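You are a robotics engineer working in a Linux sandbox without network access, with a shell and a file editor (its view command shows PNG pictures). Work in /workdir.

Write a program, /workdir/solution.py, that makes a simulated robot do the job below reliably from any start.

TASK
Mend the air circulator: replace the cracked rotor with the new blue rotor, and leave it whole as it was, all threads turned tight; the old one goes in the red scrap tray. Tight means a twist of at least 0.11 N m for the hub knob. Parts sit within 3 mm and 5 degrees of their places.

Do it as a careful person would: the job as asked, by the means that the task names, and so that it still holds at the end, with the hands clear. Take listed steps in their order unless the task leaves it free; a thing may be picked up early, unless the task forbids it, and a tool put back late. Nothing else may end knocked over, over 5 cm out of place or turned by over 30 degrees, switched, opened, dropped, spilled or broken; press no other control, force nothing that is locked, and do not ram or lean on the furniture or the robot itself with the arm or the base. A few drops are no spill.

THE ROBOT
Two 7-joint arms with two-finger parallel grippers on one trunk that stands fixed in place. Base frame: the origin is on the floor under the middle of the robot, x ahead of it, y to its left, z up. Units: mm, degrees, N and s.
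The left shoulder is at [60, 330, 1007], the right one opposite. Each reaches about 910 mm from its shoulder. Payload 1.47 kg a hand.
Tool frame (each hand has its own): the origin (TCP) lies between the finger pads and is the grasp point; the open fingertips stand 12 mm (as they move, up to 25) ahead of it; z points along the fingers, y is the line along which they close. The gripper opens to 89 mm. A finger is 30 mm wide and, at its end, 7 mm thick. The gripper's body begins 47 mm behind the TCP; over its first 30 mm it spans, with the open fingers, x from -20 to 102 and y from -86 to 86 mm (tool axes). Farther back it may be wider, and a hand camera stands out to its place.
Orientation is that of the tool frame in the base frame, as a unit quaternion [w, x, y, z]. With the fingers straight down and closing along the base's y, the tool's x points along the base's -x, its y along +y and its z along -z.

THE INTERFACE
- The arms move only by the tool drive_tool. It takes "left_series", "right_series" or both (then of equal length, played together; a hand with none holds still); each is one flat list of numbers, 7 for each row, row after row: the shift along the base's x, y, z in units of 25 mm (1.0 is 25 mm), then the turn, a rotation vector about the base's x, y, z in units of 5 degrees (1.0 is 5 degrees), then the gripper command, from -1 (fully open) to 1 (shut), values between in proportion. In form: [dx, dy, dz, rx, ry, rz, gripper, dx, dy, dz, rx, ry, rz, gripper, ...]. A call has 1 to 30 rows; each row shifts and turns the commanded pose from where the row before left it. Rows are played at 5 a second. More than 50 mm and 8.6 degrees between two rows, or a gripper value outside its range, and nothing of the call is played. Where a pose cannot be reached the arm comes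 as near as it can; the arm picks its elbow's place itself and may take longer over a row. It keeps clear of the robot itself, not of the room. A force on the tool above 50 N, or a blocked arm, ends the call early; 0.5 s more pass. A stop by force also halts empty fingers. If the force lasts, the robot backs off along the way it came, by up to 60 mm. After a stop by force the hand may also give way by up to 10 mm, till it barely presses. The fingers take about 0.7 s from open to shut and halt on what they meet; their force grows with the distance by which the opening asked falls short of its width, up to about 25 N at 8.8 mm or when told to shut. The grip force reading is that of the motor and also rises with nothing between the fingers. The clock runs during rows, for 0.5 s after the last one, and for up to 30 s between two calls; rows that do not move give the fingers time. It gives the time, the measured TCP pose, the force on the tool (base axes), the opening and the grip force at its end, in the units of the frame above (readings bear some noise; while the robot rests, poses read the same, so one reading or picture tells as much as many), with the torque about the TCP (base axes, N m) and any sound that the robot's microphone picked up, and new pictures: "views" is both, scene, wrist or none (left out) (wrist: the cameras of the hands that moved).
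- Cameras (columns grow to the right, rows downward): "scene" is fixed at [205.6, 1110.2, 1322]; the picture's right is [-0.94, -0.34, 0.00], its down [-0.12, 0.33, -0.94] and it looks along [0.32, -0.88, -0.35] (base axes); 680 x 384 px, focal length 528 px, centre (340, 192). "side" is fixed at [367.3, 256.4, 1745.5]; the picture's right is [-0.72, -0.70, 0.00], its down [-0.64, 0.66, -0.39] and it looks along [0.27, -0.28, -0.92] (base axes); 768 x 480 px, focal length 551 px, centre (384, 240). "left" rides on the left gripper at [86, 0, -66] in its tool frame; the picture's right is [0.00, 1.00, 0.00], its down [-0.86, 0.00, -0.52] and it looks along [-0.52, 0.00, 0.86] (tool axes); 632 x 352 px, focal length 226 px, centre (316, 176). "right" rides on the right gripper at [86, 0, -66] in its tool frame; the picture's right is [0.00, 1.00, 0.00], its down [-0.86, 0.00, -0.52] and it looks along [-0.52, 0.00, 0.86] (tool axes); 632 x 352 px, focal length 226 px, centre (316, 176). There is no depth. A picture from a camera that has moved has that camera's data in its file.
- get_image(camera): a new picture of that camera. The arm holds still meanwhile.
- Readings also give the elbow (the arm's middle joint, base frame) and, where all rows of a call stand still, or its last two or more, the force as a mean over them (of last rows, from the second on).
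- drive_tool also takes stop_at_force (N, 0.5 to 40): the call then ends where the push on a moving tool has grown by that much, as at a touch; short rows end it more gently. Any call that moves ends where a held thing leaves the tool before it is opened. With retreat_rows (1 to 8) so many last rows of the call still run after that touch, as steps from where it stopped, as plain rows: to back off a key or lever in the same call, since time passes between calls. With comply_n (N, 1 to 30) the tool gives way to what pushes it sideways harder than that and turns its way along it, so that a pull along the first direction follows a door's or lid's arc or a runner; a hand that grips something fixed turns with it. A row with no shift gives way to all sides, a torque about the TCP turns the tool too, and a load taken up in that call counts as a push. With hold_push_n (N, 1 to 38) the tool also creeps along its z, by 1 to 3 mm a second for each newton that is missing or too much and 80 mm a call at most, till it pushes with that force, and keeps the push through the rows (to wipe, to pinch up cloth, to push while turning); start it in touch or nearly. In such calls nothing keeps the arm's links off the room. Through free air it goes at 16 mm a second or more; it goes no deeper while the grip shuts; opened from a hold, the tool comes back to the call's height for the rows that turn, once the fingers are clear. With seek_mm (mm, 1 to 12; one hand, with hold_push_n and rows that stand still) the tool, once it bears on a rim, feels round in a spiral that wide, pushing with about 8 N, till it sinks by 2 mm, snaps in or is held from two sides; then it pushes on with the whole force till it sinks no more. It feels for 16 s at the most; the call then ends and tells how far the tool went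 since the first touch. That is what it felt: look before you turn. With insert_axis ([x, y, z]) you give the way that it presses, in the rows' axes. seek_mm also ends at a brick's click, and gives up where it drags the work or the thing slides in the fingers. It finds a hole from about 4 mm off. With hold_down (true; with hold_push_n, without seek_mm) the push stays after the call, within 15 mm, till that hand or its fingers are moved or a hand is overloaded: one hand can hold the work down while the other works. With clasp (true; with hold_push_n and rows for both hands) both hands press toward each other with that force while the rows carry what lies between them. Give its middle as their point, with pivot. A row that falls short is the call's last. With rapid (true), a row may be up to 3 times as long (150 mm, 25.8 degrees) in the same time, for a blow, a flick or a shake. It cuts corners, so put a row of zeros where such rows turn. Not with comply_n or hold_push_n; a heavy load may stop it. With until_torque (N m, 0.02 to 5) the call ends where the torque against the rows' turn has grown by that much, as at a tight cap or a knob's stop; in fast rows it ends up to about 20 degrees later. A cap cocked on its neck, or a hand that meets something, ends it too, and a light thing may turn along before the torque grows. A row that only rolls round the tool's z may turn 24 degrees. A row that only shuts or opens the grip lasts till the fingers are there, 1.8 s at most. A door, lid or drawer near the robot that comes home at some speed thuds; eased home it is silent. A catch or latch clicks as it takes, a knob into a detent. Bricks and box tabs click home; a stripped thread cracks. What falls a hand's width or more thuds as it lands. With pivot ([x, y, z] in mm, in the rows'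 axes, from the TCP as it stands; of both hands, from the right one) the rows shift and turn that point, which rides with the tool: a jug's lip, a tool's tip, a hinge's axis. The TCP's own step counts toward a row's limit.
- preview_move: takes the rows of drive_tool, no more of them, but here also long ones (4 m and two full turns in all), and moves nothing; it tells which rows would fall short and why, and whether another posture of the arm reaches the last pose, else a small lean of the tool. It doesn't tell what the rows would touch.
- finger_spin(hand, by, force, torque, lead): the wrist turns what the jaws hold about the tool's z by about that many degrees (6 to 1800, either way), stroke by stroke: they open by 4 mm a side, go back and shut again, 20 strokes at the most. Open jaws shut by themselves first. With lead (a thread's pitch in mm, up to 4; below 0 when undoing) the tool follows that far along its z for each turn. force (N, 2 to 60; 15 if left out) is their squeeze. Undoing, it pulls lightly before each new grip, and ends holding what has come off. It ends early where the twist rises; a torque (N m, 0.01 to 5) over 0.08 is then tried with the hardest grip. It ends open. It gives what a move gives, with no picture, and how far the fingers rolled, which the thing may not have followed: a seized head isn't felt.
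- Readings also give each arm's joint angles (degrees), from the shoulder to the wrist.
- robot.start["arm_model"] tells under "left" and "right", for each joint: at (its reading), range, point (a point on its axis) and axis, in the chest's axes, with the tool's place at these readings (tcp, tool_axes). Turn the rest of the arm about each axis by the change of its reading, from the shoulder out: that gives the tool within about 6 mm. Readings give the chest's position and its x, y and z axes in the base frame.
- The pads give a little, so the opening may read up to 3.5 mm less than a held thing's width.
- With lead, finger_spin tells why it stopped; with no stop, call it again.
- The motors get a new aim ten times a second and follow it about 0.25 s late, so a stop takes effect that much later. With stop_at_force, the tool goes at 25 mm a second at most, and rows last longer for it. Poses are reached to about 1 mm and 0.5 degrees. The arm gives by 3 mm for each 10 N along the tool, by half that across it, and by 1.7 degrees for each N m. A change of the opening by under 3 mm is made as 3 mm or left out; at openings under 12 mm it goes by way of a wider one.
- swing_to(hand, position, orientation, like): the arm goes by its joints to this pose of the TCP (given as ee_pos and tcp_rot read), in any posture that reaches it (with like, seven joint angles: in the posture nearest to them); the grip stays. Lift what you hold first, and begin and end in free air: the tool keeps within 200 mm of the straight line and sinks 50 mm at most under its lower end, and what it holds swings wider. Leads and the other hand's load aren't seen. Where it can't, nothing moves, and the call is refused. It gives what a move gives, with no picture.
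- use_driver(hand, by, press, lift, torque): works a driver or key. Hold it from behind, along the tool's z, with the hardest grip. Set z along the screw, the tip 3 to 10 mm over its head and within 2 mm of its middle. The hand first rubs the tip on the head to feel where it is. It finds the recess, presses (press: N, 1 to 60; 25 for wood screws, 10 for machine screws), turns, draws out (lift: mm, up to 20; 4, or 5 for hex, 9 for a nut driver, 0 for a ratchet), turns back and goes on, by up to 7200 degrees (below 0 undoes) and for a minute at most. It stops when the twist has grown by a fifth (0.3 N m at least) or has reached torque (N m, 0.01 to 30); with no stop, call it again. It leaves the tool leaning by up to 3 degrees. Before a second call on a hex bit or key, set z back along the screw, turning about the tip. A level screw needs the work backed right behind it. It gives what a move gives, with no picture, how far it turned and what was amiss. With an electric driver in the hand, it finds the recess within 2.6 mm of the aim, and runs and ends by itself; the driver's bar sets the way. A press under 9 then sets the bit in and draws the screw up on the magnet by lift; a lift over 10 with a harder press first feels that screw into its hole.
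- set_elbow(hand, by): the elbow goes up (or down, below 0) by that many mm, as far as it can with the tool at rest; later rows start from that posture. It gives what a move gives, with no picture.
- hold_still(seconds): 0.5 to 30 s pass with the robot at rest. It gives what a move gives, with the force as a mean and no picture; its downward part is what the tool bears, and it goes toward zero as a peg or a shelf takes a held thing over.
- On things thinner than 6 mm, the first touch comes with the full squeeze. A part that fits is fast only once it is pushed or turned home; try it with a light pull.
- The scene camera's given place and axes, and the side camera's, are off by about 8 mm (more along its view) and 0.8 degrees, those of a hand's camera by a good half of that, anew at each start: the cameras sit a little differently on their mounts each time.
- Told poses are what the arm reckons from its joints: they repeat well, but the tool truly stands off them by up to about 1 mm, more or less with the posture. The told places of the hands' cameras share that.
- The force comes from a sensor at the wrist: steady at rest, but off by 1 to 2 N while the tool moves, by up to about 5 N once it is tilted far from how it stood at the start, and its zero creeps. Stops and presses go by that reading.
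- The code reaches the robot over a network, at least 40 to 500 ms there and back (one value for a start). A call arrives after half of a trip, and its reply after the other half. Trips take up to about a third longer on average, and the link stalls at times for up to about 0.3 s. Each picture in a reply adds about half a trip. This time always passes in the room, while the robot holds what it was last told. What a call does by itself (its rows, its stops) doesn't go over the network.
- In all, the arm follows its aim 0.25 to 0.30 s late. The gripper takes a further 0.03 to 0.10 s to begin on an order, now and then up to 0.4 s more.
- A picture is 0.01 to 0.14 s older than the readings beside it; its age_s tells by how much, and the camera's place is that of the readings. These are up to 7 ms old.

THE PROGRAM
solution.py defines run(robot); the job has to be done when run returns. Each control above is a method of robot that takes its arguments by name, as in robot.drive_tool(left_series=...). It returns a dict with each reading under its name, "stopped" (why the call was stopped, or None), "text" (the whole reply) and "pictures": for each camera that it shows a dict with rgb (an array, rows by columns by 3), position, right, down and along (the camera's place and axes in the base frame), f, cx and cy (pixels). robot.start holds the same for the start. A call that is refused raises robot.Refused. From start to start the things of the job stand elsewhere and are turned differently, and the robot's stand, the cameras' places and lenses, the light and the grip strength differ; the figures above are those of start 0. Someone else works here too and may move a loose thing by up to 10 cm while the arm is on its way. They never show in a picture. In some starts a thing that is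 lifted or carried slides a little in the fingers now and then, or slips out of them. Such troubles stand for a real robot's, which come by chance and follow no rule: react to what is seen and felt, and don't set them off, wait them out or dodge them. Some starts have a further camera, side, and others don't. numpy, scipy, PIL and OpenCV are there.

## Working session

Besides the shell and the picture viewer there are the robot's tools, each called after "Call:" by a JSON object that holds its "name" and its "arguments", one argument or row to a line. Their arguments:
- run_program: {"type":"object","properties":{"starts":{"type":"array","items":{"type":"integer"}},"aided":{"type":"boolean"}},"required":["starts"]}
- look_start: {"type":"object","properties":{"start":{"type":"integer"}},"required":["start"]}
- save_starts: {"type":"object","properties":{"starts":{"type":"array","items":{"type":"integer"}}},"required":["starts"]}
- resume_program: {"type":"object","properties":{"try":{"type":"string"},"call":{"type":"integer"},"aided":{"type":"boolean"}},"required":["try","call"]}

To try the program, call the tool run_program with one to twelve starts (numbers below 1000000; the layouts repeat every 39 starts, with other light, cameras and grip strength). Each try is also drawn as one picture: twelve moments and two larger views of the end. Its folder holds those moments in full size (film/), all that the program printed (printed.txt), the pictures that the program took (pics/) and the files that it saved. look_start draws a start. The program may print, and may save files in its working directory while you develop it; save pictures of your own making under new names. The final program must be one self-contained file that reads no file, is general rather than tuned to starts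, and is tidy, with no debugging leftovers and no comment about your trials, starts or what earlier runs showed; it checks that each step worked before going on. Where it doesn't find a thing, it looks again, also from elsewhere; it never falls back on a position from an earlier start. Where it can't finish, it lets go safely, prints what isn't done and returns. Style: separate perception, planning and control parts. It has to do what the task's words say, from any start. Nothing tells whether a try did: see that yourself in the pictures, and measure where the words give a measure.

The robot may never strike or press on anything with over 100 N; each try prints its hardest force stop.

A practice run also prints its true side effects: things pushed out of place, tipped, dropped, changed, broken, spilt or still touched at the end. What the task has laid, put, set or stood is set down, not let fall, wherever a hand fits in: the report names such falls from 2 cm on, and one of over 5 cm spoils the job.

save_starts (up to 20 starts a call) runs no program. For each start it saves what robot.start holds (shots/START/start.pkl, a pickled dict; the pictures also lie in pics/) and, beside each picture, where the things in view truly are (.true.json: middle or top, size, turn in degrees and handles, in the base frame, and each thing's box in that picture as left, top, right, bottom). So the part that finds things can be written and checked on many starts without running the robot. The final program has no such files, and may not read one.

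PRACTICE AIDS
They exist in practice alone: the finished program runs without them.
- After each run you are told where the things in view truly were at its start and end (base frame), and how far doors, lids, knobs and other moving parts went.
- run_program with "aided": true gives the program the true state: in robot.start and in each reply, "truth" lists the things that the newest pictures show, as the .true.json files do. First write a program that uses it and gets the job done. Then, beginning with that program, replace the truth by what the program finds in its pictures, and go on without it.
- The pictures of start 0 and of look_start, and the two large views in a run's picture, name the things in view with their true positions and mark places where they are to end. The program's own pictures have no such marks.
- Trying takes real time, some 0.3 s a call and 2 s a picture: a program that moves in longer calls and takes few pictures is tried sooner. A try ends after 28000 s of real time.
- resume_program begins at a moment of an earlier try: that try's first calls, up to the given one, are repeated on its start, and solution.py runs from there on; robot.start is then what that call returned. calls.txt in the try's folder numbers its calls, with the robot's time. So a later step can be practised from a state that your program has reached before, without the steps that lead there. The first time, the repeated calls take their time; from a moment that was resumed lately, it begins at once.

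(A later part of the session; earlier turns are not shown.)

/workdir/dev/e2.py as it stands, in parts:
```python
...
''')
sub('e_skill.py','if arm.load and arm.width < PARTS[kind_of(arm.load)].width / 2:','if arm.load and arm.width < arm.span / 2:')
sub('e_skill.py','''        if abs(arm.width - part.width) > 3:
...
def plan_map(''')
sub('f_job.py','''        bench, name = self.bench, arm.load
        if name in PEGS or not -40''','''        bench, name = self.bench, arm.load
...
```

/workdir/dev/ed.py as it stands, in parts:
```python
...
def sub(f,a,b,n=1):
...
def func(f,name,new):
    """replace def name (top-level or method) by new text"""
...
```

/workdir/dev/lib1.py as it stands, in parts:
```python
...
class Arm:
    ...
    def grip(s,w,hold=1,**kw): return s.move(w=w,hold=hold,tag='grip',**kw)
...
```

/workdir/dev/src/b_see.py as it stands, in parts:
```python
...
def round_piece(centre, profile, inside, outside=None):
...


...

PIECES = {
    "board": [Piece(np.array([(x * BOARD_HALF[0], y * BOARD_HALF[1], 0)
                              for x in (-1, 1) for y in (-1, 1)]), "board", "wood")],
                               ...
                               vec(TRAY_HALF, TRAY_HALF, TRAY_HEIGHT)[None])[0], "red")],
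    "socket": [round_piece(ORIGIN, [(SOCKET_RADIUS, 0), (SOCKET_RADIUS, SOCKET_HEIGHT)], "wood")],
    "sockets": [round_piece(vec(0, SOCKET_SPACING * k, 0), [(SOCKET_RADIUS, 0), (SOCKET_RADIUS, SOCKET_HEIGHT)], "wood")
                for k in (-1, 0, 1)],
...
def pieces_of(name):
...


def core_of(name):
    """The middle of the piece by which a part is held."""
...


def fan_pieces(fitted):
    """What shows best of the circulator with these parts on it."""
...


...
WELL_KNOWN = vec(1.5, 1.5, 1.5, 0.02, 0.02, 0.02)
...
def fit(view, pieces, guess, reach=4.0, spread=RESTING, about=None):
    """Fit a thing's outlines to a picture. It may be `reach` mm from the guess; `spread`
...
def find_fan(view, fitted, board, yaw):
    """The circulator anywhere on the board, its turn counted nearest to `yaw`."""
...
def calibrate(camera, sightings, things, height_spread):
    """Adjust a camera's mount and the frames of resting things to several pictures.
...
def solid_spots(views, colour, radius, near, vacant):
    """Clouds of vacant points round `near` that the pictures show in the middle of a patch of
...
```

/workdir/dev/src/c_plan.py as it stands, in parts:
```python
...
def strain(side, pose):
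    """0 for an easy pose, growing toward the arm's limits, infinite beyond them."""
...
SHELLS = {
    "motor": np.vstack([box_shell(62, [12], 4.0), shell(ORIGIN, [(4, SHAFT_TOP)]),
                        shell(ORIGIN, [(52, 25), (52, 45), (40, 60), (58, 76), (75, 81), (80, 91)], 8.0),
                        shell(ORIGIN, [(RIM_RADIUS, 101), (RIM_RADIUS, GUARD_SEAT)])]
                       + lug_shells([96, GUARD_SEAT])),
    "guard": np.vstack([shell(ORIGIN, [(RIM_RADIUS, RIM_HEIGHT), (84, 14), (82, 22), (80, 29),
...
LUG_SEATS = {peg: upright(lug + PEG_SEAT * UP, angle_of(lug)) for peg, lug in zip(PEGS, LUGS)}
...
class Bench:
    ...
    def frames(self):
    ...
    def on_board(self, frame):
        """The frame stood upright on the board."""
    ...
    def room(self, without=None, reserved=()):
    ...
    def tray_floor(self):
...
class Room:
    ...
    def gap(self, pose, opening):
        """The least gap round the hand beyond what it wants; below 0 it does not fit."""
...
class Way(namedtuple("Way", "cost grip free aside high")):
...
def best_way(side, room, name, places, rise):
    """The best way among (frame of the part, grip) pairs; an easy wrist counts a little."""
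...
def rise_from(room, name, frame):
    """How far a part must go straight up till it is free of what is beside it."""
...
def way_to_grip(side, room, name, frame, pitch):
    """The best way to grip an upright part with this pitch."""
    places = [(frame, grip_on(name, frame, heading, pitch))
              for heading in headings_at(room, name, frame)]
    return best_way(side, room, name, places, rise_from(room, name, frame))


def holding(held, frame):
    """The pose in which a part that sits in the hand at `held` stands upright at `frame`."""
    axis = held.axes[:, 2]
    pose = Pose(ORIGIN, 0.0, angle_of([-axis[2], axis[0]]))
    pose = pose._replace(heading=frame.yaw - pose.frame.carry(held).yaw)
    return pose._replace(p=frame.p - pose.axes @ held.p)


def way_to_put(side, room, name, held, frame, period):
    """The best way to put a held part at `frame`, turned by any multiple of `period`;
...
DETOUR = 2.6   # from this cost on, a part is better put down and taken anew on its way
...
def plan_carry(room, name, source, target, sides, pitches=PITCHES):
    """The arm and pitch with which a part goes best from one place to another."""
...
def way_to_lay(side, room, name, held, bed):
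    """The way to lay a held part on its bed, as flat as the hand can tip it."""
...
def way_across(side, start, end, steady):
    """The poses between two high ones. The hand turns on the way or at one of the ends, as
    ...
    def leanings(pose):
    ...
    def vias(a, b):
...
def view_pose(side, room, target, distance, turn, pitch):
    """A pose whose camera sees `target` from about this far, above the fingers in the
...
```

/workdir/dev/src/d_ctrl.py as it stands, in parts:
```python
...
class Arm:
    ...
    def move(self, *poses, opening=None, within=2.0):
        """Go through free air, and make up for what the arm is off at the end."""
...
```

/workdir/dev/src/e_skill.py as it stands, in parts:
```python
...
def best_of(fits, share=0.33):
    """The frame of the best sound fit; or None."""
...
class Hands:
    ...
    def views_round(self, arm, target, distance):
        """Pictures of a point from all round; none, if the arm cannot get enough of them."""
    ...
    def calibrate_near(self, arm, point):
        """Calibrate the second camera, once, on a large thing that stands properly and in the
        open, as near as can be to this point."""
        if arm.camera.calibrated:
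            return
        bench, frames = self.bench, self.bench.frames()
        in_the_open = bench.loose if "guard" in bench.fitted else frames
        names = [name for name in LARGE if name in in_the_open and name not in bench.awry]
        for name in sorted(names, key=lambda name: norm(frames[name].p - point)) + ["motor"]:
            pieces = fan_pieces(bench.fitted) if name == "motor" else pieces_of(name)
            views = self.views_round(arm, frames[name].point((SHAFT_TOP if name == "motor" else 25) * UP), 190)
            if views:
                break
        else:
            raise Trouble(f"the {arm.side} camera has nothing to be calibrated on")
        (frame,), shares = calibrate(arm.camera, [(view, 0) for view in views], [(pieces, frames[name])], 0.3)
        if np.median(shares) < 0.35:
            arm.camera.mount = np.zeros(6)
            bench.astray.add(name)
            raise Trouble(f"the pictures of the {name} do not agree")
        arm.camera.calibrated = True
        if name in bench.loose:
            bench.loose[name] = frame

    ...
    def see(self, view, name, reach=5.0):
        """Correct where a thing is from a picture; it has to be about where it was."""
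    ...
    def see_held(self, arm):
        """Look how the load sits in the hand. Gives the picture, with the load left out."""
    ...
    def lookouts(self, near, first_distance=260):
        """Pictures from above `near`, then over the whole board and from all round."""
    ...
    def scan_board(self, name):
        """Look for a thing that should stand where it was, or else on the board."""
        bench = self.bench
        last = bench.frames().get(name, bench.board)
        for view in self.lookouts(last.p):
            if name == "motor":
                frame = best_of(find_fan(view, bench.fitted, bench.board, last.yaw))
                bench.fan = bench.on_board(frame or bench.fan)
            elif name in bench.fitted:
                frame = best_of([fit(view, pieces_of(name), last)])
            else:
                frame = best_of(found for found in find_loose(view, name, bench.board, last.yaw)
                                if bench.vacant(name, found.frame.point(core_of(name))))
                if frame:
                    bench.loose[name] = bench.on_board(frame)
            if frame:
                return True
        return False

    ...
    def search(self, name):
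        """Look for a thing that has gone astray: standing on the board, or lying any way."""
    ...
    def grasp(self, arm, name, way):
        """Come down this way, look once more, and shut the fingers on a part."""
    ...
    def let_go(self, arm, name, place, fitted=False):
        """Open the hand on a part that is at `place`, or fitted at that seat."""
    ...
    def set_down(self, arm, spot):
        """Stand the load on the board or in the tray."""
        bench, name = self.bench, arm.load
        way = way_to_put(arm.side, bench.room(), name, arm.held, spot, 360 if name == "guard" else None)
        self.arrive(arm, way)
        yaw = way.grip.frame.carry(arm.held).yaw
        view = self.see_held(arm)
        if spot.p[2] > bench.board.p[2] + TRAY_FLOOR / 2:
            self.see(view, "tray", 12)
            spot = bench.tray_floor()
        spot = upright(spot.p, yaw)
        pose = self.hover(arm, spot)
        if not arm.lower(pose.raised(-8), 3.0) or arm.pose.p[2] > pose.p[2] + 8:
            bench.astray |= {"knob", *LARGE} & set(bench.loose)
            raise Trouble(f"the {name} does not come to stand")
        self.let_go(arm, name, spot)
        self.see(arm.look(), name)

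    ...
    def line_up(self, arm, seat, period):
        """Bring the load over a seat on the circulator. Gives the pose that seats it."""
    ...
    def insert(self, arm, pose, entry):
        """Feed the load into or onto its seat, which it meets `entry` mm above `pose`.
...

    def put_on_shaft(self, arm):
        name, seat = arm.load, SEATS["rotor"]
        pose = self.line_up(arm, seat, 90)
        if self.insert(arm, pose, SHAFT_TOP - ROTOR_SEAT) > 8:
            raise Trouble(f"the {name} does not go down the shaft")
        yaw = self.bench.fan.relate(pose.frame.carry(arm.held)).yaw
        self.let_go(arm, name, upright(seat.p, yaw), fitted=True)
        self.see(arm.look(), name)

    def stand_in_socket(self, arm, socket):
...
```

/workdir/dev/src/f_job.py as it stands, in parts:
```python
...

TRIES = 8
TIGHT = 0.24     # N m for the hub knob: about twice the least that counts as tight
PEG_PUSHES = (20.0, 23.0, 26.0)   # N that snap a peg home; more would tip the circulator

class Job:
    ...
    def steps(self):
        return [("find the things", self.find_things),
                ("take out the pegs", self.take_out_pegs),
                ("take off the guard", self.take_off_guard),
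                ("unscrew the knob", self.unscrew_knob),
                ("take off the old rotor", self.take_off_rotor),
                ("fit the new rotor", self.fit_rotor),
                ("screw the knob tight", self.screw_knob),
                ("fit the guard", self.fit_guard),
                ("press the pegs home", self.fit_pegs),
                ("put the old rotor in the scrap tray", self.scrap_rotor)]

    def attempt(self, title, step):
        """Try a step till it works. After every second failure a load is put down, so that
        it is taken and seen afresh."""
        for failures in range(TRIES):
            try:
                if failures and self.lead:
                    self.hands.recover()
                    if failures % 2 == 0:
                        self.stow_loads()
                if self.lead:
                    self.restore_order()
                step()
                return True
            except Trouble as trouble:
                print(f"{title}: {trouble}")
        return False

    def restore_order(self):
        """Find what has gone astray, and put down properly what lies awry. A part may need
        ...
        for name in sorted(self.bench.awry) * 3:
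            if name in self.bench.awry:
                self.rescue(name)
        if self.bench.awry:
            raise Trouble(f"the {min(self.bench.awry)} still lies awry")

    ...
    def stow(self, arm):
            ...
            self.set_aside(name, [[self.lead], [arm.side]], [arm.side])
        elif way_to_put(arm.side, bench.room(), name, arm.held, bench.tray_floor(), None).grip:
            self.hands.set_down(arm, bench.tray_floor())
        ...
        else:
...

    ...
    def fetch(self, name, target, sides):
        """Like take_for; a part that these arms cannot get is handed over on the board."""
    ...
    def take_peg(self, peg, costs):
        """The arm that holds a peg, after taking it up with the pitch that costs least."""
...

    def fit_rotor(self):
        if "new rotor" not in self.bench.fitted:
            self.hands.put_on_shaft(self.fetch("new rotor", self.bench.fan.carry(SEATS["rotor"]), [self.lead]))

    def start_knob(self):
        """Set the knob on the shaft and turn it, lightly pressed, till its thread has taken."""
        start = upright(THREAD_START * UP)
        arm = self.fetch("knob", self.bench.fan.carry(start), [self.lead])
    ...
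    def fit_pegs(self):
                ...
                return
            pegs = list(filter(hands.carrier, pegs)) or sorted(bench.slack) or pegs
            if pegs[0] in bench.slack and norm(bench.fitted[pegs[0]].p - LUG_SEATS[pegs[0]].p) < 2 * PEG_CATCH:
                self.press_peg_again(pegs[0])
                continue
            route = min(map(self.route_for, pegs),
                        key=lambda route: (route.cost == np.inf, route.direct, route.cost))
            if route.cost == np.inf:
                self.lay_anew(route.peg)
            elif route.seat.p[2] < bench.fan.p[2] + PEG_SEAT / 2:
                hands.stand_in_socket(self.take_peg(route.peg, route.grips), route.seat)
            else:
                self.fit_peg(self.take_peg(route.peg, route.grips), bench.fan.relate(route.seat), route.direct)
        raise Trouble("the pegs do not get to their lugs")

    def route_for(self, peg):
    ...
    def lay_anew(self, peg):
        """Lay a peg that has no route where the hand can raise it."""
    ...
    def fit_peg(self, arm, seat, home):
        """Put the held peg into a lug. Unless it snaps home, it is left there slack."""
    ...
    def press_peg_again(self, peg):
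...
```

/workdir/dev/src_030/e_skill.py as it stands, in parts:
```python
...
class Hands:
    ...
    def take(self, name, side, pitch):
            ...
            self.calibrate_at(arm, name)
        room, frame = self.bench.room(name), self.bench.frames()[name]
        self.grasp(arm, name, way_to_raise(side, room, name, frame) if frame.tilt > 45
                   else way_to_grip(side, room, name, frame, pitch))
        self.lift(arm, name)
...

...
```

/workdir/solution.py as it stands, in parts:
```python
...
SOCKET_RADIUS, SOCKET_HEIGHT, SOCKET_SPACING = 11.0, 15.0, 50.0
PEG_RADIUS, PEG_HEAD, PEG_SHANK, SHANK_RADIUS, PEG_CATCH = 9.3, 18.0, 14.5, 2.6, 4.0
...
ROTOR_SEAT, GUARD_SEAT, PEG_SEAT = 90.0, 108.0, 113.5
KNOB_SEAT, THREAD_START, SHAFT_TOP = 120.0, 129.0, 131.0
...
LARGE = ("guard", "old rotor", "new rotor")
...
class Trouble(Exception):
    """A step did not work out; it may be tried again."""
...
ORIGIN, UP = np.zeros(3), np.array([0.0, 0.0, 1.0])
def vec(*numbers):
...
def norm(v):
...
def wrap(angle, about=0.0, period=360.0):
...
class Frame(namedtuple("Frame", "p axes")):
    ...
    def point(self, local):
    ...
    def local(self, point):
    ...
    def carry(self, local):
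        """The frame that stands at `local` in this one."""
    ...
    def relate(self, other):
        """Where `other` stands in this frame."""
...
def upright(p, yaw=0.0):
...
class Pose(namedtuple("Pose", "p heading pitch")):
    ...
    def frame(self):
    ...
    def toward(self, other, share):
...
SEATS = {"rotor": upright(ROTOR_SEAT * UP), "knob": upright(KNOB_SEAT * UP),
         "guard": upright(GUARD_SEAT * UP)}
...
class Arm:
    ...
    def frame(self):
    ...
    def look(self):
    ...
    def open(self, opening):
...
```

```bash
cd /workdir/dev; export OMP_NUM_THREADS=1 OPENBLAS_NUM_THREADS=1; python - <<'E'
from ed import *
func('e_skill.py','put_on_shaft','''    def put_on_shaft(self, arm):
        bench, name, seat = self.bench, arm.load, SEATS["rotor"]
        pose = self.line_up(arm, seat, 90)
        if self.insert(arm, pose, SHAFT_TOP - ROTOR_SEAT) > 8:
            raise Trouble(f"the {name} does not go down the shaft")
        self.let_go(arm, name, upright(seat.p, pose.frame.carry(arm.held).yaw - bench.fan.yaw), fitted=True)
        bench.fitted[name] = upright(seat.p, self.see(arm.look(), name).yaw - bench.fan.yaw)
''')
func('f_job.py','fit_rotor','''    def fit_rotor(self):
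        """With its blades as the old ones were. If it twists on its way down, it is set anew."""
        name, bench = "new rotor", self.bench
        for _ in range(3):
            if name not in bench.fitted or abs(wrap(bench.fitted[name].yaw, 0, 90)) > 3.5:
                self.hands.put_on_shaft(self.fetch(name, bench.fan.carry(SEATS["rotor"]), [self.lead]))
''')
E
sh build.sh; python - <<'E'
import ast,re,collections
s=open('/workdir/solution.py').read(); t=ast.parse(s)
names=collections.Counter(re.findall(r'[A-Za-z_]\w*',re.sub(r'""".*?"""|#.*?\n','\n',s,flags=re.S)))
defs=set()
for n in ast.walk(t):
    if isinstance(n,(ast.FunctionDef,ast.ClassDef)): defs.add(n.name)
    if isinstance(n,ast.Name) and isinstance(n.ctx,ast.Store): defs.add(n.id)
    if isinstance(n,ast.Attribute) and isinstance(n.ctx,ast.Store): defs.add(n.attr)
    if isinstance(n,ast.alias): defs.add(n.asname or n.name)
print('once:',[d for d in defs if names[d]<2])
for f in ast.walk(t):
    if isinstance(f,ast.FunctionDef):
        st={n.id for n in ast.walk(f) if isinstance(n,ast.Name) and isinstance(n.ctx,ast.Store)}|{a.arg for a in f.args.args}
        ld={n.id for n in ast.walk(f) if isinstance(n,ast.Name) and isinstance(n.ctx,ast.Load)}
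        if st-ld-{'_','self'}: print(f.name,st-ld-{'_','self'})
L=s.split('\n'); print(len(L),collections.Counter(min(len(l),125)//5*5 for l in L if len(l)>99))
E
sed -n 345,560p src/b_see.py
```

```text
once: ['hit']
2496 Counter({100: 33, 105: 28, 110: 16, 115: 3, 120: 1})
# For a rough search: colour, height, the radii between which it shows, and those of a
# ring that is free of it.
BLOBS = {
    "guard": ("teal", 52, (0, 19), (29, 37)),
    "motor": ("white", 106, (82, 89), (94, 101)),
    "knob": ("teal", 14, (0, 11), (21, 27)),
    "new rotor": ("blue", 14, (0, 66), (78, 88)),
    "old rotor": ("tan", 14, (0, 66), (78, 88)),
    "socket": ("wood", 10, (0, 9), (17, 22)),
    "tray": ("red", 16, (0, 80), (135, 150)),
}


def blobs(view, kind, area, half, count=3):
    """The likeliest places of a thing that stands on the plane of `area`."""
    colour, height, inner, outer = BLOBS[kind]
    step = 2 if outer[1] < 110 else 4
    area = area._replace(p=area.p + height * UP)
    image, _, points = plan_map(view, view.colour(colour), area, np.add(half, outer[1]), step)
    radius = norm(np.moveaxis(np.mgrid[-outer[1]:outer[1] + 1:step, -outer[1]:outer[1] + 1:step], 0, -1))
    plus, minus = (((low <= radius) & (radius <= high)).astype(np.float32) for low, high in (inner, outer))
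    score = cv2.filter2D(image, -1, plus / plus.sum() - minus / minus.sum())
    score[(abs(area.local(points)[..., :2]) > half).any(axis=-1)] = 0
    peaks = np.argwhere((score == ndimage.maximum_filter(score, 21)) & (score > 0.2))
    peaks = sorted(map(tuple, peaks), key=lambda peak: -score[peak])[:count]
    return [points[peak] - height * UP for peak in peaks]


def find_fan(view, fitted, board, yaw):
    """The circulator anywhere on the board, its turn counted nearest to `yaw`."""
    kind, height = ("guard", GUARD_SEAT) if "guard" in fitted else ("motor", 0.0)
    return [fit_any(view, fan_pieces(fitted),
                    [upright(spot - height * UP, yaw + turn) for turn in range(-60, 60, 4)], 6)
            for spot in blobs(view, kind, board._replace(p=board.p + height * UP), BOARD_HALF)]


def find_loose(view, name, board, yaw):
    """A thing that stands anywhere on the board, its turn counted nearest to `yaw`."""
    period = 90 if name == "tray" else PARTS[kind_of(name)].period or 1
    turns = yaw + np.arange(-period / 2, period / 2, 5)
    return [fit_any(view, pieces_of(name), [upright(spot, turn) for turn in turns], 6)
            for spot in blobs(view, name, board, np.add(BOARD_HALF, 100))]


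def find_sockets(views, board):
    """The middle of the row of three peg sockets along the board's edge; or None."""
    spots = [fit(view, PIECES["socket"], upright(spot)) for view in views
             for spot in blobs(view, "socket", board, np.subtract(BOARD_HALF, 14), 6)]
    spots = np.array([spot.frame.p for spot in spots if spot.share > 0.6]).reshape(-1, 3)
    step = SOCKET_SPACING * board.axes[:, 1]
    for middle in spots:
        if all(norm(spots - middle - k * step).min() < 8 for k in (-1, 1)):
            return upright(middle, board.yaw)
    return None


def find_board(views):
    """The job board, as the large blue oblong on the table; None if there is none."""
    step, best = 8, (0.0, None)
    grid = abs(np.moveaxis(np.mgrid[-200:201:step, -464:465:step], 0, -1)) - BOARD_HALF
    beyond = grid.max(axis=-1)
    plus, minus = ((low < beyond) & (beyond < high) for low, high in ((-45, -6), (6, 30)))
    for height, yaw in itertools.product(range(660, 841, 12), range(-12, 13, 3)):
        area = upright(vec(560, 0, height), yaw)
        maps = [plan_map(view, view.logs[..., 2] - view.logs[..., 0], area, (520, 760), step)
                for view in views]
        blue, seen = (sum(m[k] for m in maps) for k in (0, 1))
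        means = []
        for band in (plus, minus):
            band = band.astype(np.float32) / band.sum()
            means.append(cv2.filter2D(blue, -1, band, borderType=cv2.BORDER_CONSTANT)
                         / np.maximum(cv2.filter2D(seen, -1, band, borderType=cv2.BORDER_CONSTANT),
                                      0.6 * len(views)))
        score = means[0] - means[1]
        peak = np.unravel_index(score.argmax(), score.shape)
        if score[peak] > max(best[0], 0.3):
            best = score[peak], upright(maps[0][2][peak], yaw)
    return best[1]


def calibrate(camera, sightings, things, height_spread):
    """Adjust a camera's mount and the frames of resting things to several pictures.
    `things` are (pieces, frame) pairs, `sightings` (view, index of a thing) pairs.
    Gives the frames and, for each sighting, the share of its outline that fits."""
    views = list({id(view): view for view, _ in sightings}.values())
    spread = np.concatenate([[5, 5, 5, 0.6, 0.6, 0.6, height_spread], np.tile([20, 20, 10], len(things)),
                             np.full(3 * len(views), 0.25)])
    state = np.append(camera.mount, np.zeros(len(spread) - 6))

    def frame_in(state, view, index):
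        x, y, yaw = state[7 + 3 * index:][:3]
        sway = 0 if view is None else state[7 + 3 * (len(things) + views.index(view)):][:3]
        return things[index][1].nudged(np.append(vec(x, y, state[6]) + sway, yaw * UP))

    def misses(state):
        return [misfit(e, frame_in(state, *s), state[:6]) for e, s in zip(edges, sightings)]

    for reach, (span, scale) in zip((13, 4, 0, 0), NARROWING[:1] + NARROWING):
        edges = []
        for view, index in sightings:
            pieces, frame = things[index][0], frame_in(state, view, index)
            edges.append(find_edges(view, pieces, frame, span, best_shift(view, pieces, frame, reach)[1]))
        state = least_squares(lambda s: np.append(tamed(np.concatenate(misses(s)), scale), s / spread),
                              state, x_scale=spread, max_nfev=12).x
        camera.mount = state[:6]
    shares = [(abs(miss) < 0.8).sum() / max(e.tried, 1) for miss, e in zip(misses(state), edges)]
    return [frame_in(state, None, index) for index in range(len(things))], shares


# ======================================================================================
# Perception: parts that have fallen, and may lie any way
# ======================================================================================

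GOOD_VIEWS = 3   # a fallen part has to show in so many of the pictures


def body_of(pieces):
    """Points that lie just within the coloured pieces of a part."""
    points = []
    for piece in pieces:
        if piece.inside:
            inward = piece.points.mean(axis=0) - piece.points
            within = piece.points + 2.5 * inward / norm(inward)[:, None]
            points.append(within[::4 if len(within) > 20 else 1])
    return np.vstack(points)


def agreement(views, images, points):
    """For each row of points, the images' mean at them, over the views in which it is highest."""
    means = [sample(image, view.project(points)).mean(axis=1) for view, image in zip(views, images)]
    return np.sort(means, axis=0)[-GOOD_VIEWS:].mean(axis=0)


def solid_spots(views, colour, radius, near, vacant):
    """Clouds of vacant points round `near` that the pictures show in the middle of a patch of
    this colour and about this radius, the likeliest first."""
    images = []
    for view in views:
        size = radius * view.focal / norm(near - view.eye().p)
        core, surround = (cv2.GaussianBlur(view.colour(colour), (0, 0), k * size) for k in (0.5, 3))
        images.append((core - 0.7 * surround) * view.clear)
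    step = 4 if radius < 15 else 7
    grid = near + np.moveaxis(np.mgrid[-240:241:step, -240:241:step, 1:190:step], 0, -1)
    score = np.array([agreement(views, images, sheet.reshape(-1, 1, 3)) for sheet in grid]).ravel()
    points = grid.reshape(-1, 3)
    score -= norm(points - near) / 2000
    likely = score > 0.1
    likely[likely] = vacant(points[likely])
    points, score = points[likely], score[likely]
    while len(points):
        aside = norm((points - points[score.argmax()])[:, :2])
        yield points[(aside < radius / 2) & (score > 0.6 * score.max())]
        points, score = points[aside > 1.2 * radius], score[aside > 1.2 * radius]


def match_body(views, colour, body, spots, tilts):
    """Frames that bring a body's points onto the rims of its colour in the pictures: a list
    for each spot, the best first. One climber for each spot and tilt tries random steps that
    get ever shorter."""
    gaps = [ndimage.distance_transform_edt(~patch)
            + 0.5 * np.maximum(ndimage.distance_transform_edt(patch) - 3, 0)
            for patch in (view.colour(colour) > 0.4 for view in views)]
    chance, size, climbers = np.random.default_rng(0), norm(body).max(), len(spots) * len(tilts)
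    points = np.vstack([chance.choice(spot, 200 * len(tilts)) for spot in spots])
    angles = chance.uniform(0, 360, points.shape)
    angles[:, 1] = np.tile(np.repeat(tilts, 200), len(spots))
    turns = Rotation.from_euler("zxz", angles, degrees=True)
    for blur in np.geomspace(size / 6, 1.5, 25):
        images = [np.where(view.clear > 0, np.exp(-gap / blur), 0.3).astype(np.float32)
                  for view, gap in zip(views, gaps)]
        bodies = points[:, None] + body @ turns.as_matrix().transpose(0, 2, 1)
        score = agreement(views, images, bodies).reshape(climbers, -1)
        best = np.arange(climbers) * score.shape[1] + score.argmax(axis=1)
        frames = [Frame(*pair) for pair in zip(points[best], turns[best].as_matrix())]
        steps = chance.normal(size=(2, climbers, 24, 3)) * np.linspace(0, blur, 24)[:, None]
        points = (points[best, None] + 0.6 * steps[0]).reshape(-1, 3)
        turns = Rotation.from_rotvec(2 * steps[1].reshape(-1, 3) / size) * turns[np.repeat(best, 24)]
    ranks = np.argsort(-score.max(axis=1).reshape(len(spots), -1))
    return [[frames[k * len(tilts) + rank] for rank in row] for k, row in enumerate(ranks)]


def fit_in_all(views, pieces, frame, spread):
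    """A thing's fit to several pictures, as the best of them bear it out."""
    for _ in range(2):
        fits = refine(views, pieces, frame, spread)
        frame = fits[0].frame
    fits = sorted(fits, key=weight)[-GOOD_VIEWS:]
    return Fit(frame, np.mean([one.share for one in fits]), sum(one.count for one in fits))


def find_fallen(views, name, near, vacant):
    """Fits of a part that lies any way on or over the board round the point `near`.
    `vacant` tells the points at which it can be."""
    pieces, core, large = pieces_of(name), core_of(name), name in LARGE
    radius, height = (BOSS_RADIUS, RIM_HEIGHT) if name == "guard" else PARTS[kind_of(name)][:2]
    spots = list(itertools.islice(solid_spots(views, pieces[0].inside, radius, near, vacant), 2 if large else 10))
    if not spots:
        return []
    tilts = np.linspace(0, 70, 50) if large else np.linspace(0, 180, 7)
    guesses = []
    for frames in match_body(views, pieces[0].inside, body_of(pieces) - core, spots, tilts):
        for frame in (frame._replace(p=frame.point(-core)) for frame in frames[:8 if large else 2]):
            if all(norm(frame.p - other.p) > 8 or frame.relate(other).tilt > 20 for other in guesses):
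                guesses += [frame, overturned(frame, height)]
    fits = (fit_in_all(views, pieces, frame, 10.0) for frame in guesses)
    return [found for found in fits if vacant(found.frame.point(core))]
```

```bash
cd /workdir/dev; grep -l "Traceback\|Error" ../runs/0[2-4]*/printed.txt | head; grep -n "\.hit(" *.py | head -5; awk 'length>108 {print FILENAME":"FNR": "$0}' src/*.py; grep -n "next(" src/*.py
```

```text
../runs/024_start46/printed.txt
../runs/032_start78/printed.txt
../runs/034_start211/printed.txt
geo.py:35:    X=v.hit(pts,c[2]); d=X-c; a=np.arctan2(d[:,1],d[:,0]); uv=v.proj(circ(c,r,a)); t=v.proj(circ(c,r,a+.001))-uv; t/=np.linalg.norm(t,axis=1,keepdims=True)
t1.py:5:v=Vs['hlow']; H=[v.hit(np.array([160+x/2.5,100+(y-600)/2.5]),757.) for x,y in((243,918),(426,920),(608,920))]; print(H)
src/b_see.py:145:     "sockets": [round_piece(vec(0, SOCKET_SPACING * k, 0), [(SOCKET_RADIUS, 0), (SOCKET_RADIUS, SOCKET_HEIGHT)], "wood")
src/b_see.py:318:         fits.append(fit(view, pieces, view.tool.carry(held._replace(p=held.p + slid * UP)), 4, spread, pinch))
src/b_see.py:540:     spots = list(itertools.islice(solid_spots(views, pieces[0].inside, radius, near, vacant), 2 if large else 10))
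src/c_plan.py:182:                 vacant &= cKDTree(SHELLS[kind]).query(frame.local(points))[0] > (11 if name == "knob" else 7)
src/c_plan.py:186:         return name in self.loose and abs(self.tray_floor().local(self.loose[name].point(core_of(name)))).max() < 25
src/c_plan.py:287:     snug = min(room.gap(grip.toward(free, share), opening) for share in np.linspace(0, 1, 2 + int(rise / 30)))
src/c_plan.py:564:                 total += strain(side, way.high._replace(pitch=10)) + way_to_lay(side, room, name, held, bed).cost
src/c_plan.py:612:     return min(([a, via, b] for a in leanings(start) for b in leanings(end) for via in vias(a, b)), key=worst)
src/d_ctrl.py:172:         self.move(start, *way_across(self.side, start, end, self.load in LARGE), end, *poses, opening=opening)
src/e_skill.py:71:         bench.fan = best_of((found for view in views for found in find_fan(view, bench.fitted, board, 0)), 0.2)
src/e_skill.py:137:             views = self.views_round(arm, frames[name].point((SHAFT_TOP if name == "motor" else 25) * UP), 190)
src/e_skill.py:142:         (frame,), shares = calibrate(arm.camera, [(view, 0) for view in views], [(pieces, frames[name])], 0.3)
src/e_skill.py:204:         targets += [(target, 280, turn, 0) for target in (near, self.bench.fan.p) for turn in (80, -80, 150, -150)]
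src/e_skill.py:210:                 pose = None if self.arms[side].load else view_pose(side, room, target, distance, turn, pitch)
src/e_skill.py:248:         places = [bench.on_board(last).p, bench.fan.p] + [bench.board.point((0, y, 0)) for y in (-280, 0, 280)]
src/e_skill.py:261:         if not any(search(name) for search in (reversed(searches) if name in self.bench.awry else searches)):
src/e_skill.py:270:         bench.loose[name] = upright(vec(*frame.p[:2], min(frame.p[2], bench.fan.p[2] + SHAFT_TOP)), frame.yaw)
src/e_skill.py:485:         found = fit(self.see_held(arm), PIECES["socket"], upright(socket.p - SOCKET_HEIGHT * UP), 4, WELL_KNOWN)
src/f_job.py:121:                 return way_to_put(arm.side, free, name, arm.held, spot, 360 if name == "guard" else None).cost
src/f_job.py:179:             carry = plan_carry(self.bench.room(name), name, self.bench.frames()[name], target, sides, pitches)
src/f_job.py:239:         self.hands.grasp(arm, "knob", way_to_grip(arm.side, bench.room("knob"), "knob", bench.frames()["knob"], 0))
src/f_job.py:332:             if pegs[0] in bench.slack and norm(bench.fitted[pegs[0]].p - LUG_SEATS[pegs[0]].p) < 2 * PEG_CATCH:
src/f_job.py:342:                 self.fit_peg(self.take_peg(route.peg, route.grips), bench.fan.relate(route.seat), route.direct)
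src/e_skill.py:49:            frame = next(filter(None, frames), None)
src/e_skill.py:60:        shift, views = next(self.survey_shifts), []
src/e_skill.py:291:        return next((arm for arm in self.arms.values() if arm.load == name), None)
src/f_job.py:126:        return next(filter(None, spots), None)
src/f_job.py:136:        bed = next(filter(None, beds), None)
src/f_job.py:316:            hands.see(next(hands.lookouts(bench.fan.carry(seat).p, 200)), "motor")
```

```bash
cd /workdir/dev; for r in 024_start46 032_start78 034_start211; do echo == $r; tail -12 ../runs/$r/printed.txt | cut -c1-200; done
```

```text
== 024_start46
    ~~~~^^
  File "solution.py", line 1809, in st
    try: step()
         ~~~~^^
  File "solution.py", line 1745, in finish
    self.hands.park(arm)
    ~~~~~~~~~~~~~~~^^^^^
  File "solution.py", line 1304, in park
    arm.travel(self.bench.room(), PARKING[arm.side])
               ^^^^^^^^^^^^^^^
AttributeError: 'NoneType' object has no attribute 'room'

== 032_start78
             ~~~~~~~~~~~~~~~~^^^^^^^^^^^^^^^^^
    return np.atleast_1d(self.fun(x))
                         ~~~~~~~~^^^
    return self.f(x, *self.args, **self.kwargs)
           ~~~~~~^^^^^^^^^^^^^^^^^^^^^^^^^^^^^^
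  File "solution.py", line 654, in <lambda>
    state = least_squares(lambda s: np.append(tamed(np.concatenate(misses(s)), scale), s / spread),
                                                    ~~~~~~~~~~~~~~^^^^^^^^^^^
ValueError: need at least one array to concatenate

== 034_start211
  File "<frozen runpy>", line 88, in _run_code
  File "solution.py", line 2401, in run
    arm.press(f,comply_n=2); show(f'press {f}')
    ~~~~~~~~~^^^^^^^^^^^^^^
  File "solution.py", line 1496, in press
    self.drive(poses, rest=rest, hold_push_n=force, insert_axis=[0, 0, -1], **options)
    ~~~~~~~~~~^^^^^^^^^^^^^^^^^^^^^^^^^^^^^^^^^^^^^^^^^^^^^^^^^^^^^^^^^^^^^^^^^^^^^^^^
  File "solution.py", line 1471, in drive
    raise Trouble(stopped)
<run_path>.Trouble: stopped in row 8 (right hand): the arm was blocked (hand on something outside); the commanded pose is now the measured one
```

```bash
cd /workdir/dev; export OMP_NUM_THREADS=1 OPENBLAS_NUM_THREADS=1; python - <<'E'
from ed import *
func('b_see.py','hit','')
sub('b_see.py','''    "sockets": [round_piece(vec(0, SOCKET_SPACING * k, 0), [(SOCKET_RADIUS, 0), (SOCKET_RADIUS, SOCKET_HEIGHT)], "wood")
                for k in (-1, 0, 1)],
''','''    "sockets": [socket_piece(vec(0, SOCKET_SPACING * k, 0)) for k in (-1, 0, 1)],
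''')
sub('b_see.py','''    "socket": [round_piece(ORIGIN, [(SOCKET_RADIUS, 0), (SOCKET_RADIUS, SOCKET_HEIGHT)], "wood")],
''','''    "socket": [socket_piece(ORIGIN)],
''')
sub('b_see.py','''PIECES = {
''','''def socket_piece(centre):
    return round_piece(centre, [(SOCKET_RADIUS, 0), (SOCKET_RADIUS, SOCKET_HEIGHT)], "wood")


PIECES = {
''')
sub('b_see.py','''        fits.append(fit(view, pieces, view.tool.carry(held._replace(p=held.p + slid * UP)), 4, spread, pinch))
''','''        guess = view.tool.carry(held._replace(p=held.p + slid * UP))
        fits.append(fit(view, pieces, guess, 4, spread, pinch))
''')
sub('b_see.py','''    spots = list(itertools.islice(solid_spots(views, pieces[0].inside, radius, near, vacant), 2 if large else 10))
''','''    spots = solid_spots(views, pieces[0].inside, radius, near, vacant)
    spots = list(itertools.islice(spots, 2 if large else 10))
''')
sub('c_plan.py','''                vacant &= cKDTree(SHELLS[kind]).query(frame.local(points))[0] > (11 if name == "knob" else 7)
''','''                gaps, _ = cKDTree(SHELLS[kind]).query(frame.local(points))
                vacant &= gaps > (11 if name == "knob" else 7)
''')
sub('c_plan.py','''        return name in self.loose and abs(self.tray_floor().local(self.loose[name].point(core_of(name)))).max() < 25
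''','''        frame = self.loose.get(name)
        return bool(frame) and abs(self.tray_floor().local(frame.point(core_of(name)))).max() < 25
''')
sub('c_plan.py','''    snug = min(room.gap(grip.toward(free, share), opening) for share in np.linspace(0, 1, 2 + int(rise / 30)))
''','''    snug = min(room.gap(grip.toward(free, share), opening)
               for share in np.linspace(0, 1, 2 + int(rise / 30)))
''')
sub('c_plan.py','''                total += strain(side, way.high._replace(pitch=10)) + way_to_lay(side, room, name, held, bed).cost
''','''                total += strain(side, way.high._replace(pitch=10))
                total += way_to_lay(side, room, name, held, bed).cost
''')
sub('c_plan.py','''    return min(([a, via, b] for a in leanings(start) for b in leanings(end) for via in vias(a, b)), key=worst)
''','''    paths = ([a, via, b] for a in leanings(start) for b in leanings(end) for via in vias(a, b))
    return min(paths, key=worst)
''')
sub('d_ctrl.py','''        self.move(start, *way_across(self.side, start, end, self.load in LARGE), end, *poses, opening=opening)
''','''        across = way_across(self.side, start, end, self.load in LARGE)
        self.move(start, *across, end, *poses, opening=opening)
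''')
sub('e_skill.py','''        bench.fan = best_of((found for view in views for found in find_fan(view, bench.fitted, board, 0)), 0.2)
''','''        fits = [found for view in views for found in find_fan(view, bench.fitted, board, 0)]
        bench.fan = best_of(fits, 0.2)
''')
sub('e_skill.py','''            pieces = fan_pieces(bench.fitted) if name == "motor" else pieces_of(name)
            views = self.views_round(arm, frames[name].point((SHAFT_TOP if name == "motor" else 25) * UP), 190)
''','''            pieces, height = (fan_pieces(bench.fitted), SHAFT_TOP) if name == "motor" else (pieces_of(name), 25)
            views = self.views_round(arm, frames[name].point(height * UP), 190)
'''.replace('''            pieces, height = (fan_pieces(bench.fitted), SHAFT_TOP) if name == "motor" else (pieces_of(name), 25)
''','''            height = SHAFT_TOP if name == "motor" else 25
'''))
sub('e_skill.py','''        (frame,), shares = calibrate(arm.camera, [(view, 0) for view in views], [(pieces, frames[name])], 0.3)
''','''        thing = fan_pieces(bench.fitted) if name == "motor" else pieces_of(name), frames[name]
        (frame,), shares = calibrate(arm.camera, [(view, 0) for view in views], [thing], 0.3)
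''')
sub('e_skill.py','''        targets += [(target, 280, turn, 0) for target in (near, self.bench.fan.p) for turn in (80, -80, 150, -150)]
''','''        targets += [(target, 280, turn, 0) for target in (near, self.bench.fan.p)
                    for turn in (80, -80, 150, -150)]
''')
sub('e_skill.py','''                pose = None if self.arms[side].load else view_pose(side, room, target, distance, turn, pitch)
''','''                pose = not self.arms[side].load and view_pose(side, room, target, distance, turn, pitch)
''')
sub('e_skill.py','''        places = [bench.on_board(last).p, bench.fan.p] + [bench.board.point((0, y, 0)) for y in (-280, 0, 280)]
        for place in places:
''','''        along = [bench.board.point((0, y, 0)) for y in (-280, 0, 280)]
        for place in [bench.on_board(last).p, bench.fan.p] + along:
''')
sub('e_skill.py','''        if not any(search(name) for search in (reversed(searches) if name in self.bench.awry else searches)):
''','''        if name in self.bench.awry:
            searches.reverse()
        if not any(search(name) for search in searches):
''')
sub('e_skill.py','''        bench.loose[name] = upright(vec(*frame.p[:2], min(frame.p[2], bench.fan.p[2] + SHAFT_TOP)), frame.yaw)
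''','''        height = min(frame.p[2], bench.fan.p[2] + SHAFT_TOP)
        bench.loose[name] = upright(vec(*frame.p[:2], height), frame.yaw)
''')
sub('e_skill.py','''        found = fit(self.see_held(arm), PIECES["socket"], upright(socket.p - SOCKET_HEIGHT * UP), 4, WELL_KNOWN)
''','''        foot = upright(socket.p - SOCKET_HEIGHT * UP)
        found = fit(self.see_held(arm), PIECES["socket"], foot, 4, WELL_KNOWN)
''')
sub('f_job.py','''                return way_to_put(arm.side, free, name, arm.held, spot, 360 if name == "guard" else None).cost
''','''                return way_to_stand(arm.side, free, name, arm.held, spot).cost
''')
sub('e_skill.py','''way_to_put(arm.side, bench.room(), name, arm.held, spot, 360 if name == "guard" else None)''','''way_to_stand(arm.side, bench.room(), name, arm.held, spot)''')
sub('f_job.py','''way_to_put(arm.side, bench.room(), name, arm.held, bench.tray_floor(), None).grip''','''way_to_stand(arm.side, bench.room(), name, arm.held, bench.tray_floor()).grip''')
sub('c_plan.py','''    return best_way(side, room, name, places, rise_from(room, name, frame))


# ======================================================================================
# Planning: who carries''','''    return best_way(side, room, name, places, rise_from(room, name, frame))


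def way_to_stand(side, room, name, held, spot):
    """The best way to stand a held part on a free spot. Only the guard's turn matters there."""
    return way_to_put(side, room, name, held, spot, 360 if name == "guard" else None)


# ======================================================================================
# Planning: who carries''')
sub('f_job.py','''            carry = plan_carry(self.bench.room(name), name, self.bench.frames()[name], target, sides, pitches)
            if carry.cost > DETOUR:
''','''            room, frame = self.bench.room(name), self.bench.frames()[name]
            if plan_carry(room, name, frame, target, sides, pitches).cost > DETOUR:
''')
sub('f_job.py','''        self.hands.grasp(arm, "knob", way_to_grip(arm.side, bench.room("knob"), "knob", bench.frames()["knob"], 0))
''','''        way = way_to_grip(arm.side, bench.room("knob"), "knob", bench.frames()["knob"], 0)
        self.hands.grasp(arm, "knob", way)
''')
sub('f_job.py','''            pegs = list(filter(hands.carrier, pegs)) or sorted(bench.slack) or pegs
            if pegs[0] in bench.slack and norm(bench.fitted[pegs[0]].p - LUG_SEATS[pegs[0]].p) < 2 * PEG_CATCH:
                self.press_peg_again(pegs[0])
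                continue
''','''            pegs = list(filter(hands.carrier, pegs)) or sorted(bench.slack) or pegs
            first = pegs[0]
            if first in bench.slack and norm(bench.fitted[first].p - LUG_SEATS[first].p) < 2 * PEG_CATCH:
                self.press_peg_again(first)
                continue
''')
sub('f_job.py','''                self.lay_anew(route.peg)
            elif route.seat.p[2] < bench.fan.p[2] + PEG_SEAT / 2:
                hands.stand_in_socket(self.take_peg(route.peg, route.grips), route.seat)
            else:
                self.fit_peg(self.take_peg(route.peg, route.grips), bench.fan.relate(route.seat), route.direct)
''','''                self.lay_anew(route.peg)
            elif route.seat.p[2] < bench.fan.p[2] + PEG_SEAT / 2:
                hands.stand_in_socket(self.take_peg(route.peg, route.grips), route.seat)
            else:
                arm = self.take_peg(route.peg, route.grips)
                self.fit_peg(arm, bench.fan.relate(route.seat), route.direct)
''')
sub('f_job.py','''            hands.see(next(hands.lookouts(bench.fan.carry(seat).p, 200)), "motor")
''','''            for view in itertools.islice(hands.lookouts(bench.fan.carry(seat).p, 200), 1):
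                hands.see(view, "motor")
''')
sub('f_job.py','''                return True
            except Trouble as trouble:''','''                return True
            except SETBACKS as trouble:''')
sub('f_job.py','''                except Trouble as trouble:''','''                except SETBACKS as trouble:''')
sub('f_job.py','''TRIES = 8
''','''TRIES = 8
SETBACKS = (Trouble, ValueError)   # a fit that has nothing to go by ends in the latter
''')
E
awk 'length>108 {print FILENAME":"FNR": "$0}' src/*.py; sh build.sh; python -c "
import runpy; runpy.run_path('/workdir/solution.py'); print('ok')"; grep -n "open(\|pickle\|truth\|print(" ../solution.py | grep -v "arm.open\|def open\|empty.open"; (timeout 560 python mock.py 'range(39)' x > mock.out 2>&1; cut -c1-60 mock.out; grep -c '!' mock.out)
```

```text
ok
2155:                print(f"{title}: {trouble}")
2196:                    print(f"clear the hands: {trouble}")
2517:    print("Not done: " + "; ".join(title for title, _ in steps) if steps else "The circulator is mended.")
7 sec:r-42/0.0 >S0.6 fir:r-42/0.0 >S0.4 thi:r-17/0.3 >BED0.8
13 thi:r-42/0.1 >S0.4 sec:r-42/0.1 >S0.3 fir:r0/0.2 >BED0.6 
15 sec:r-42/0.1 >S1.1 thi:r-42/0.1 >S0.5 fir:r10/0.0 >BED0.3
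18 thi:r-42/0.0 >S0.1 fir:r-17/0.0 >S0.1 sec:r-30/0.3 >BED0.
24 thi:r-17/0.2 >S0.2 sec:r0/0.1 >S0.2 fir:r-10/0.1 >BED0.4 
36 thi:r-42/0.1 >S0.6 sec:r-30/0.1 >S0.3 fir:r0/0.1 >BED0.6 
0
```

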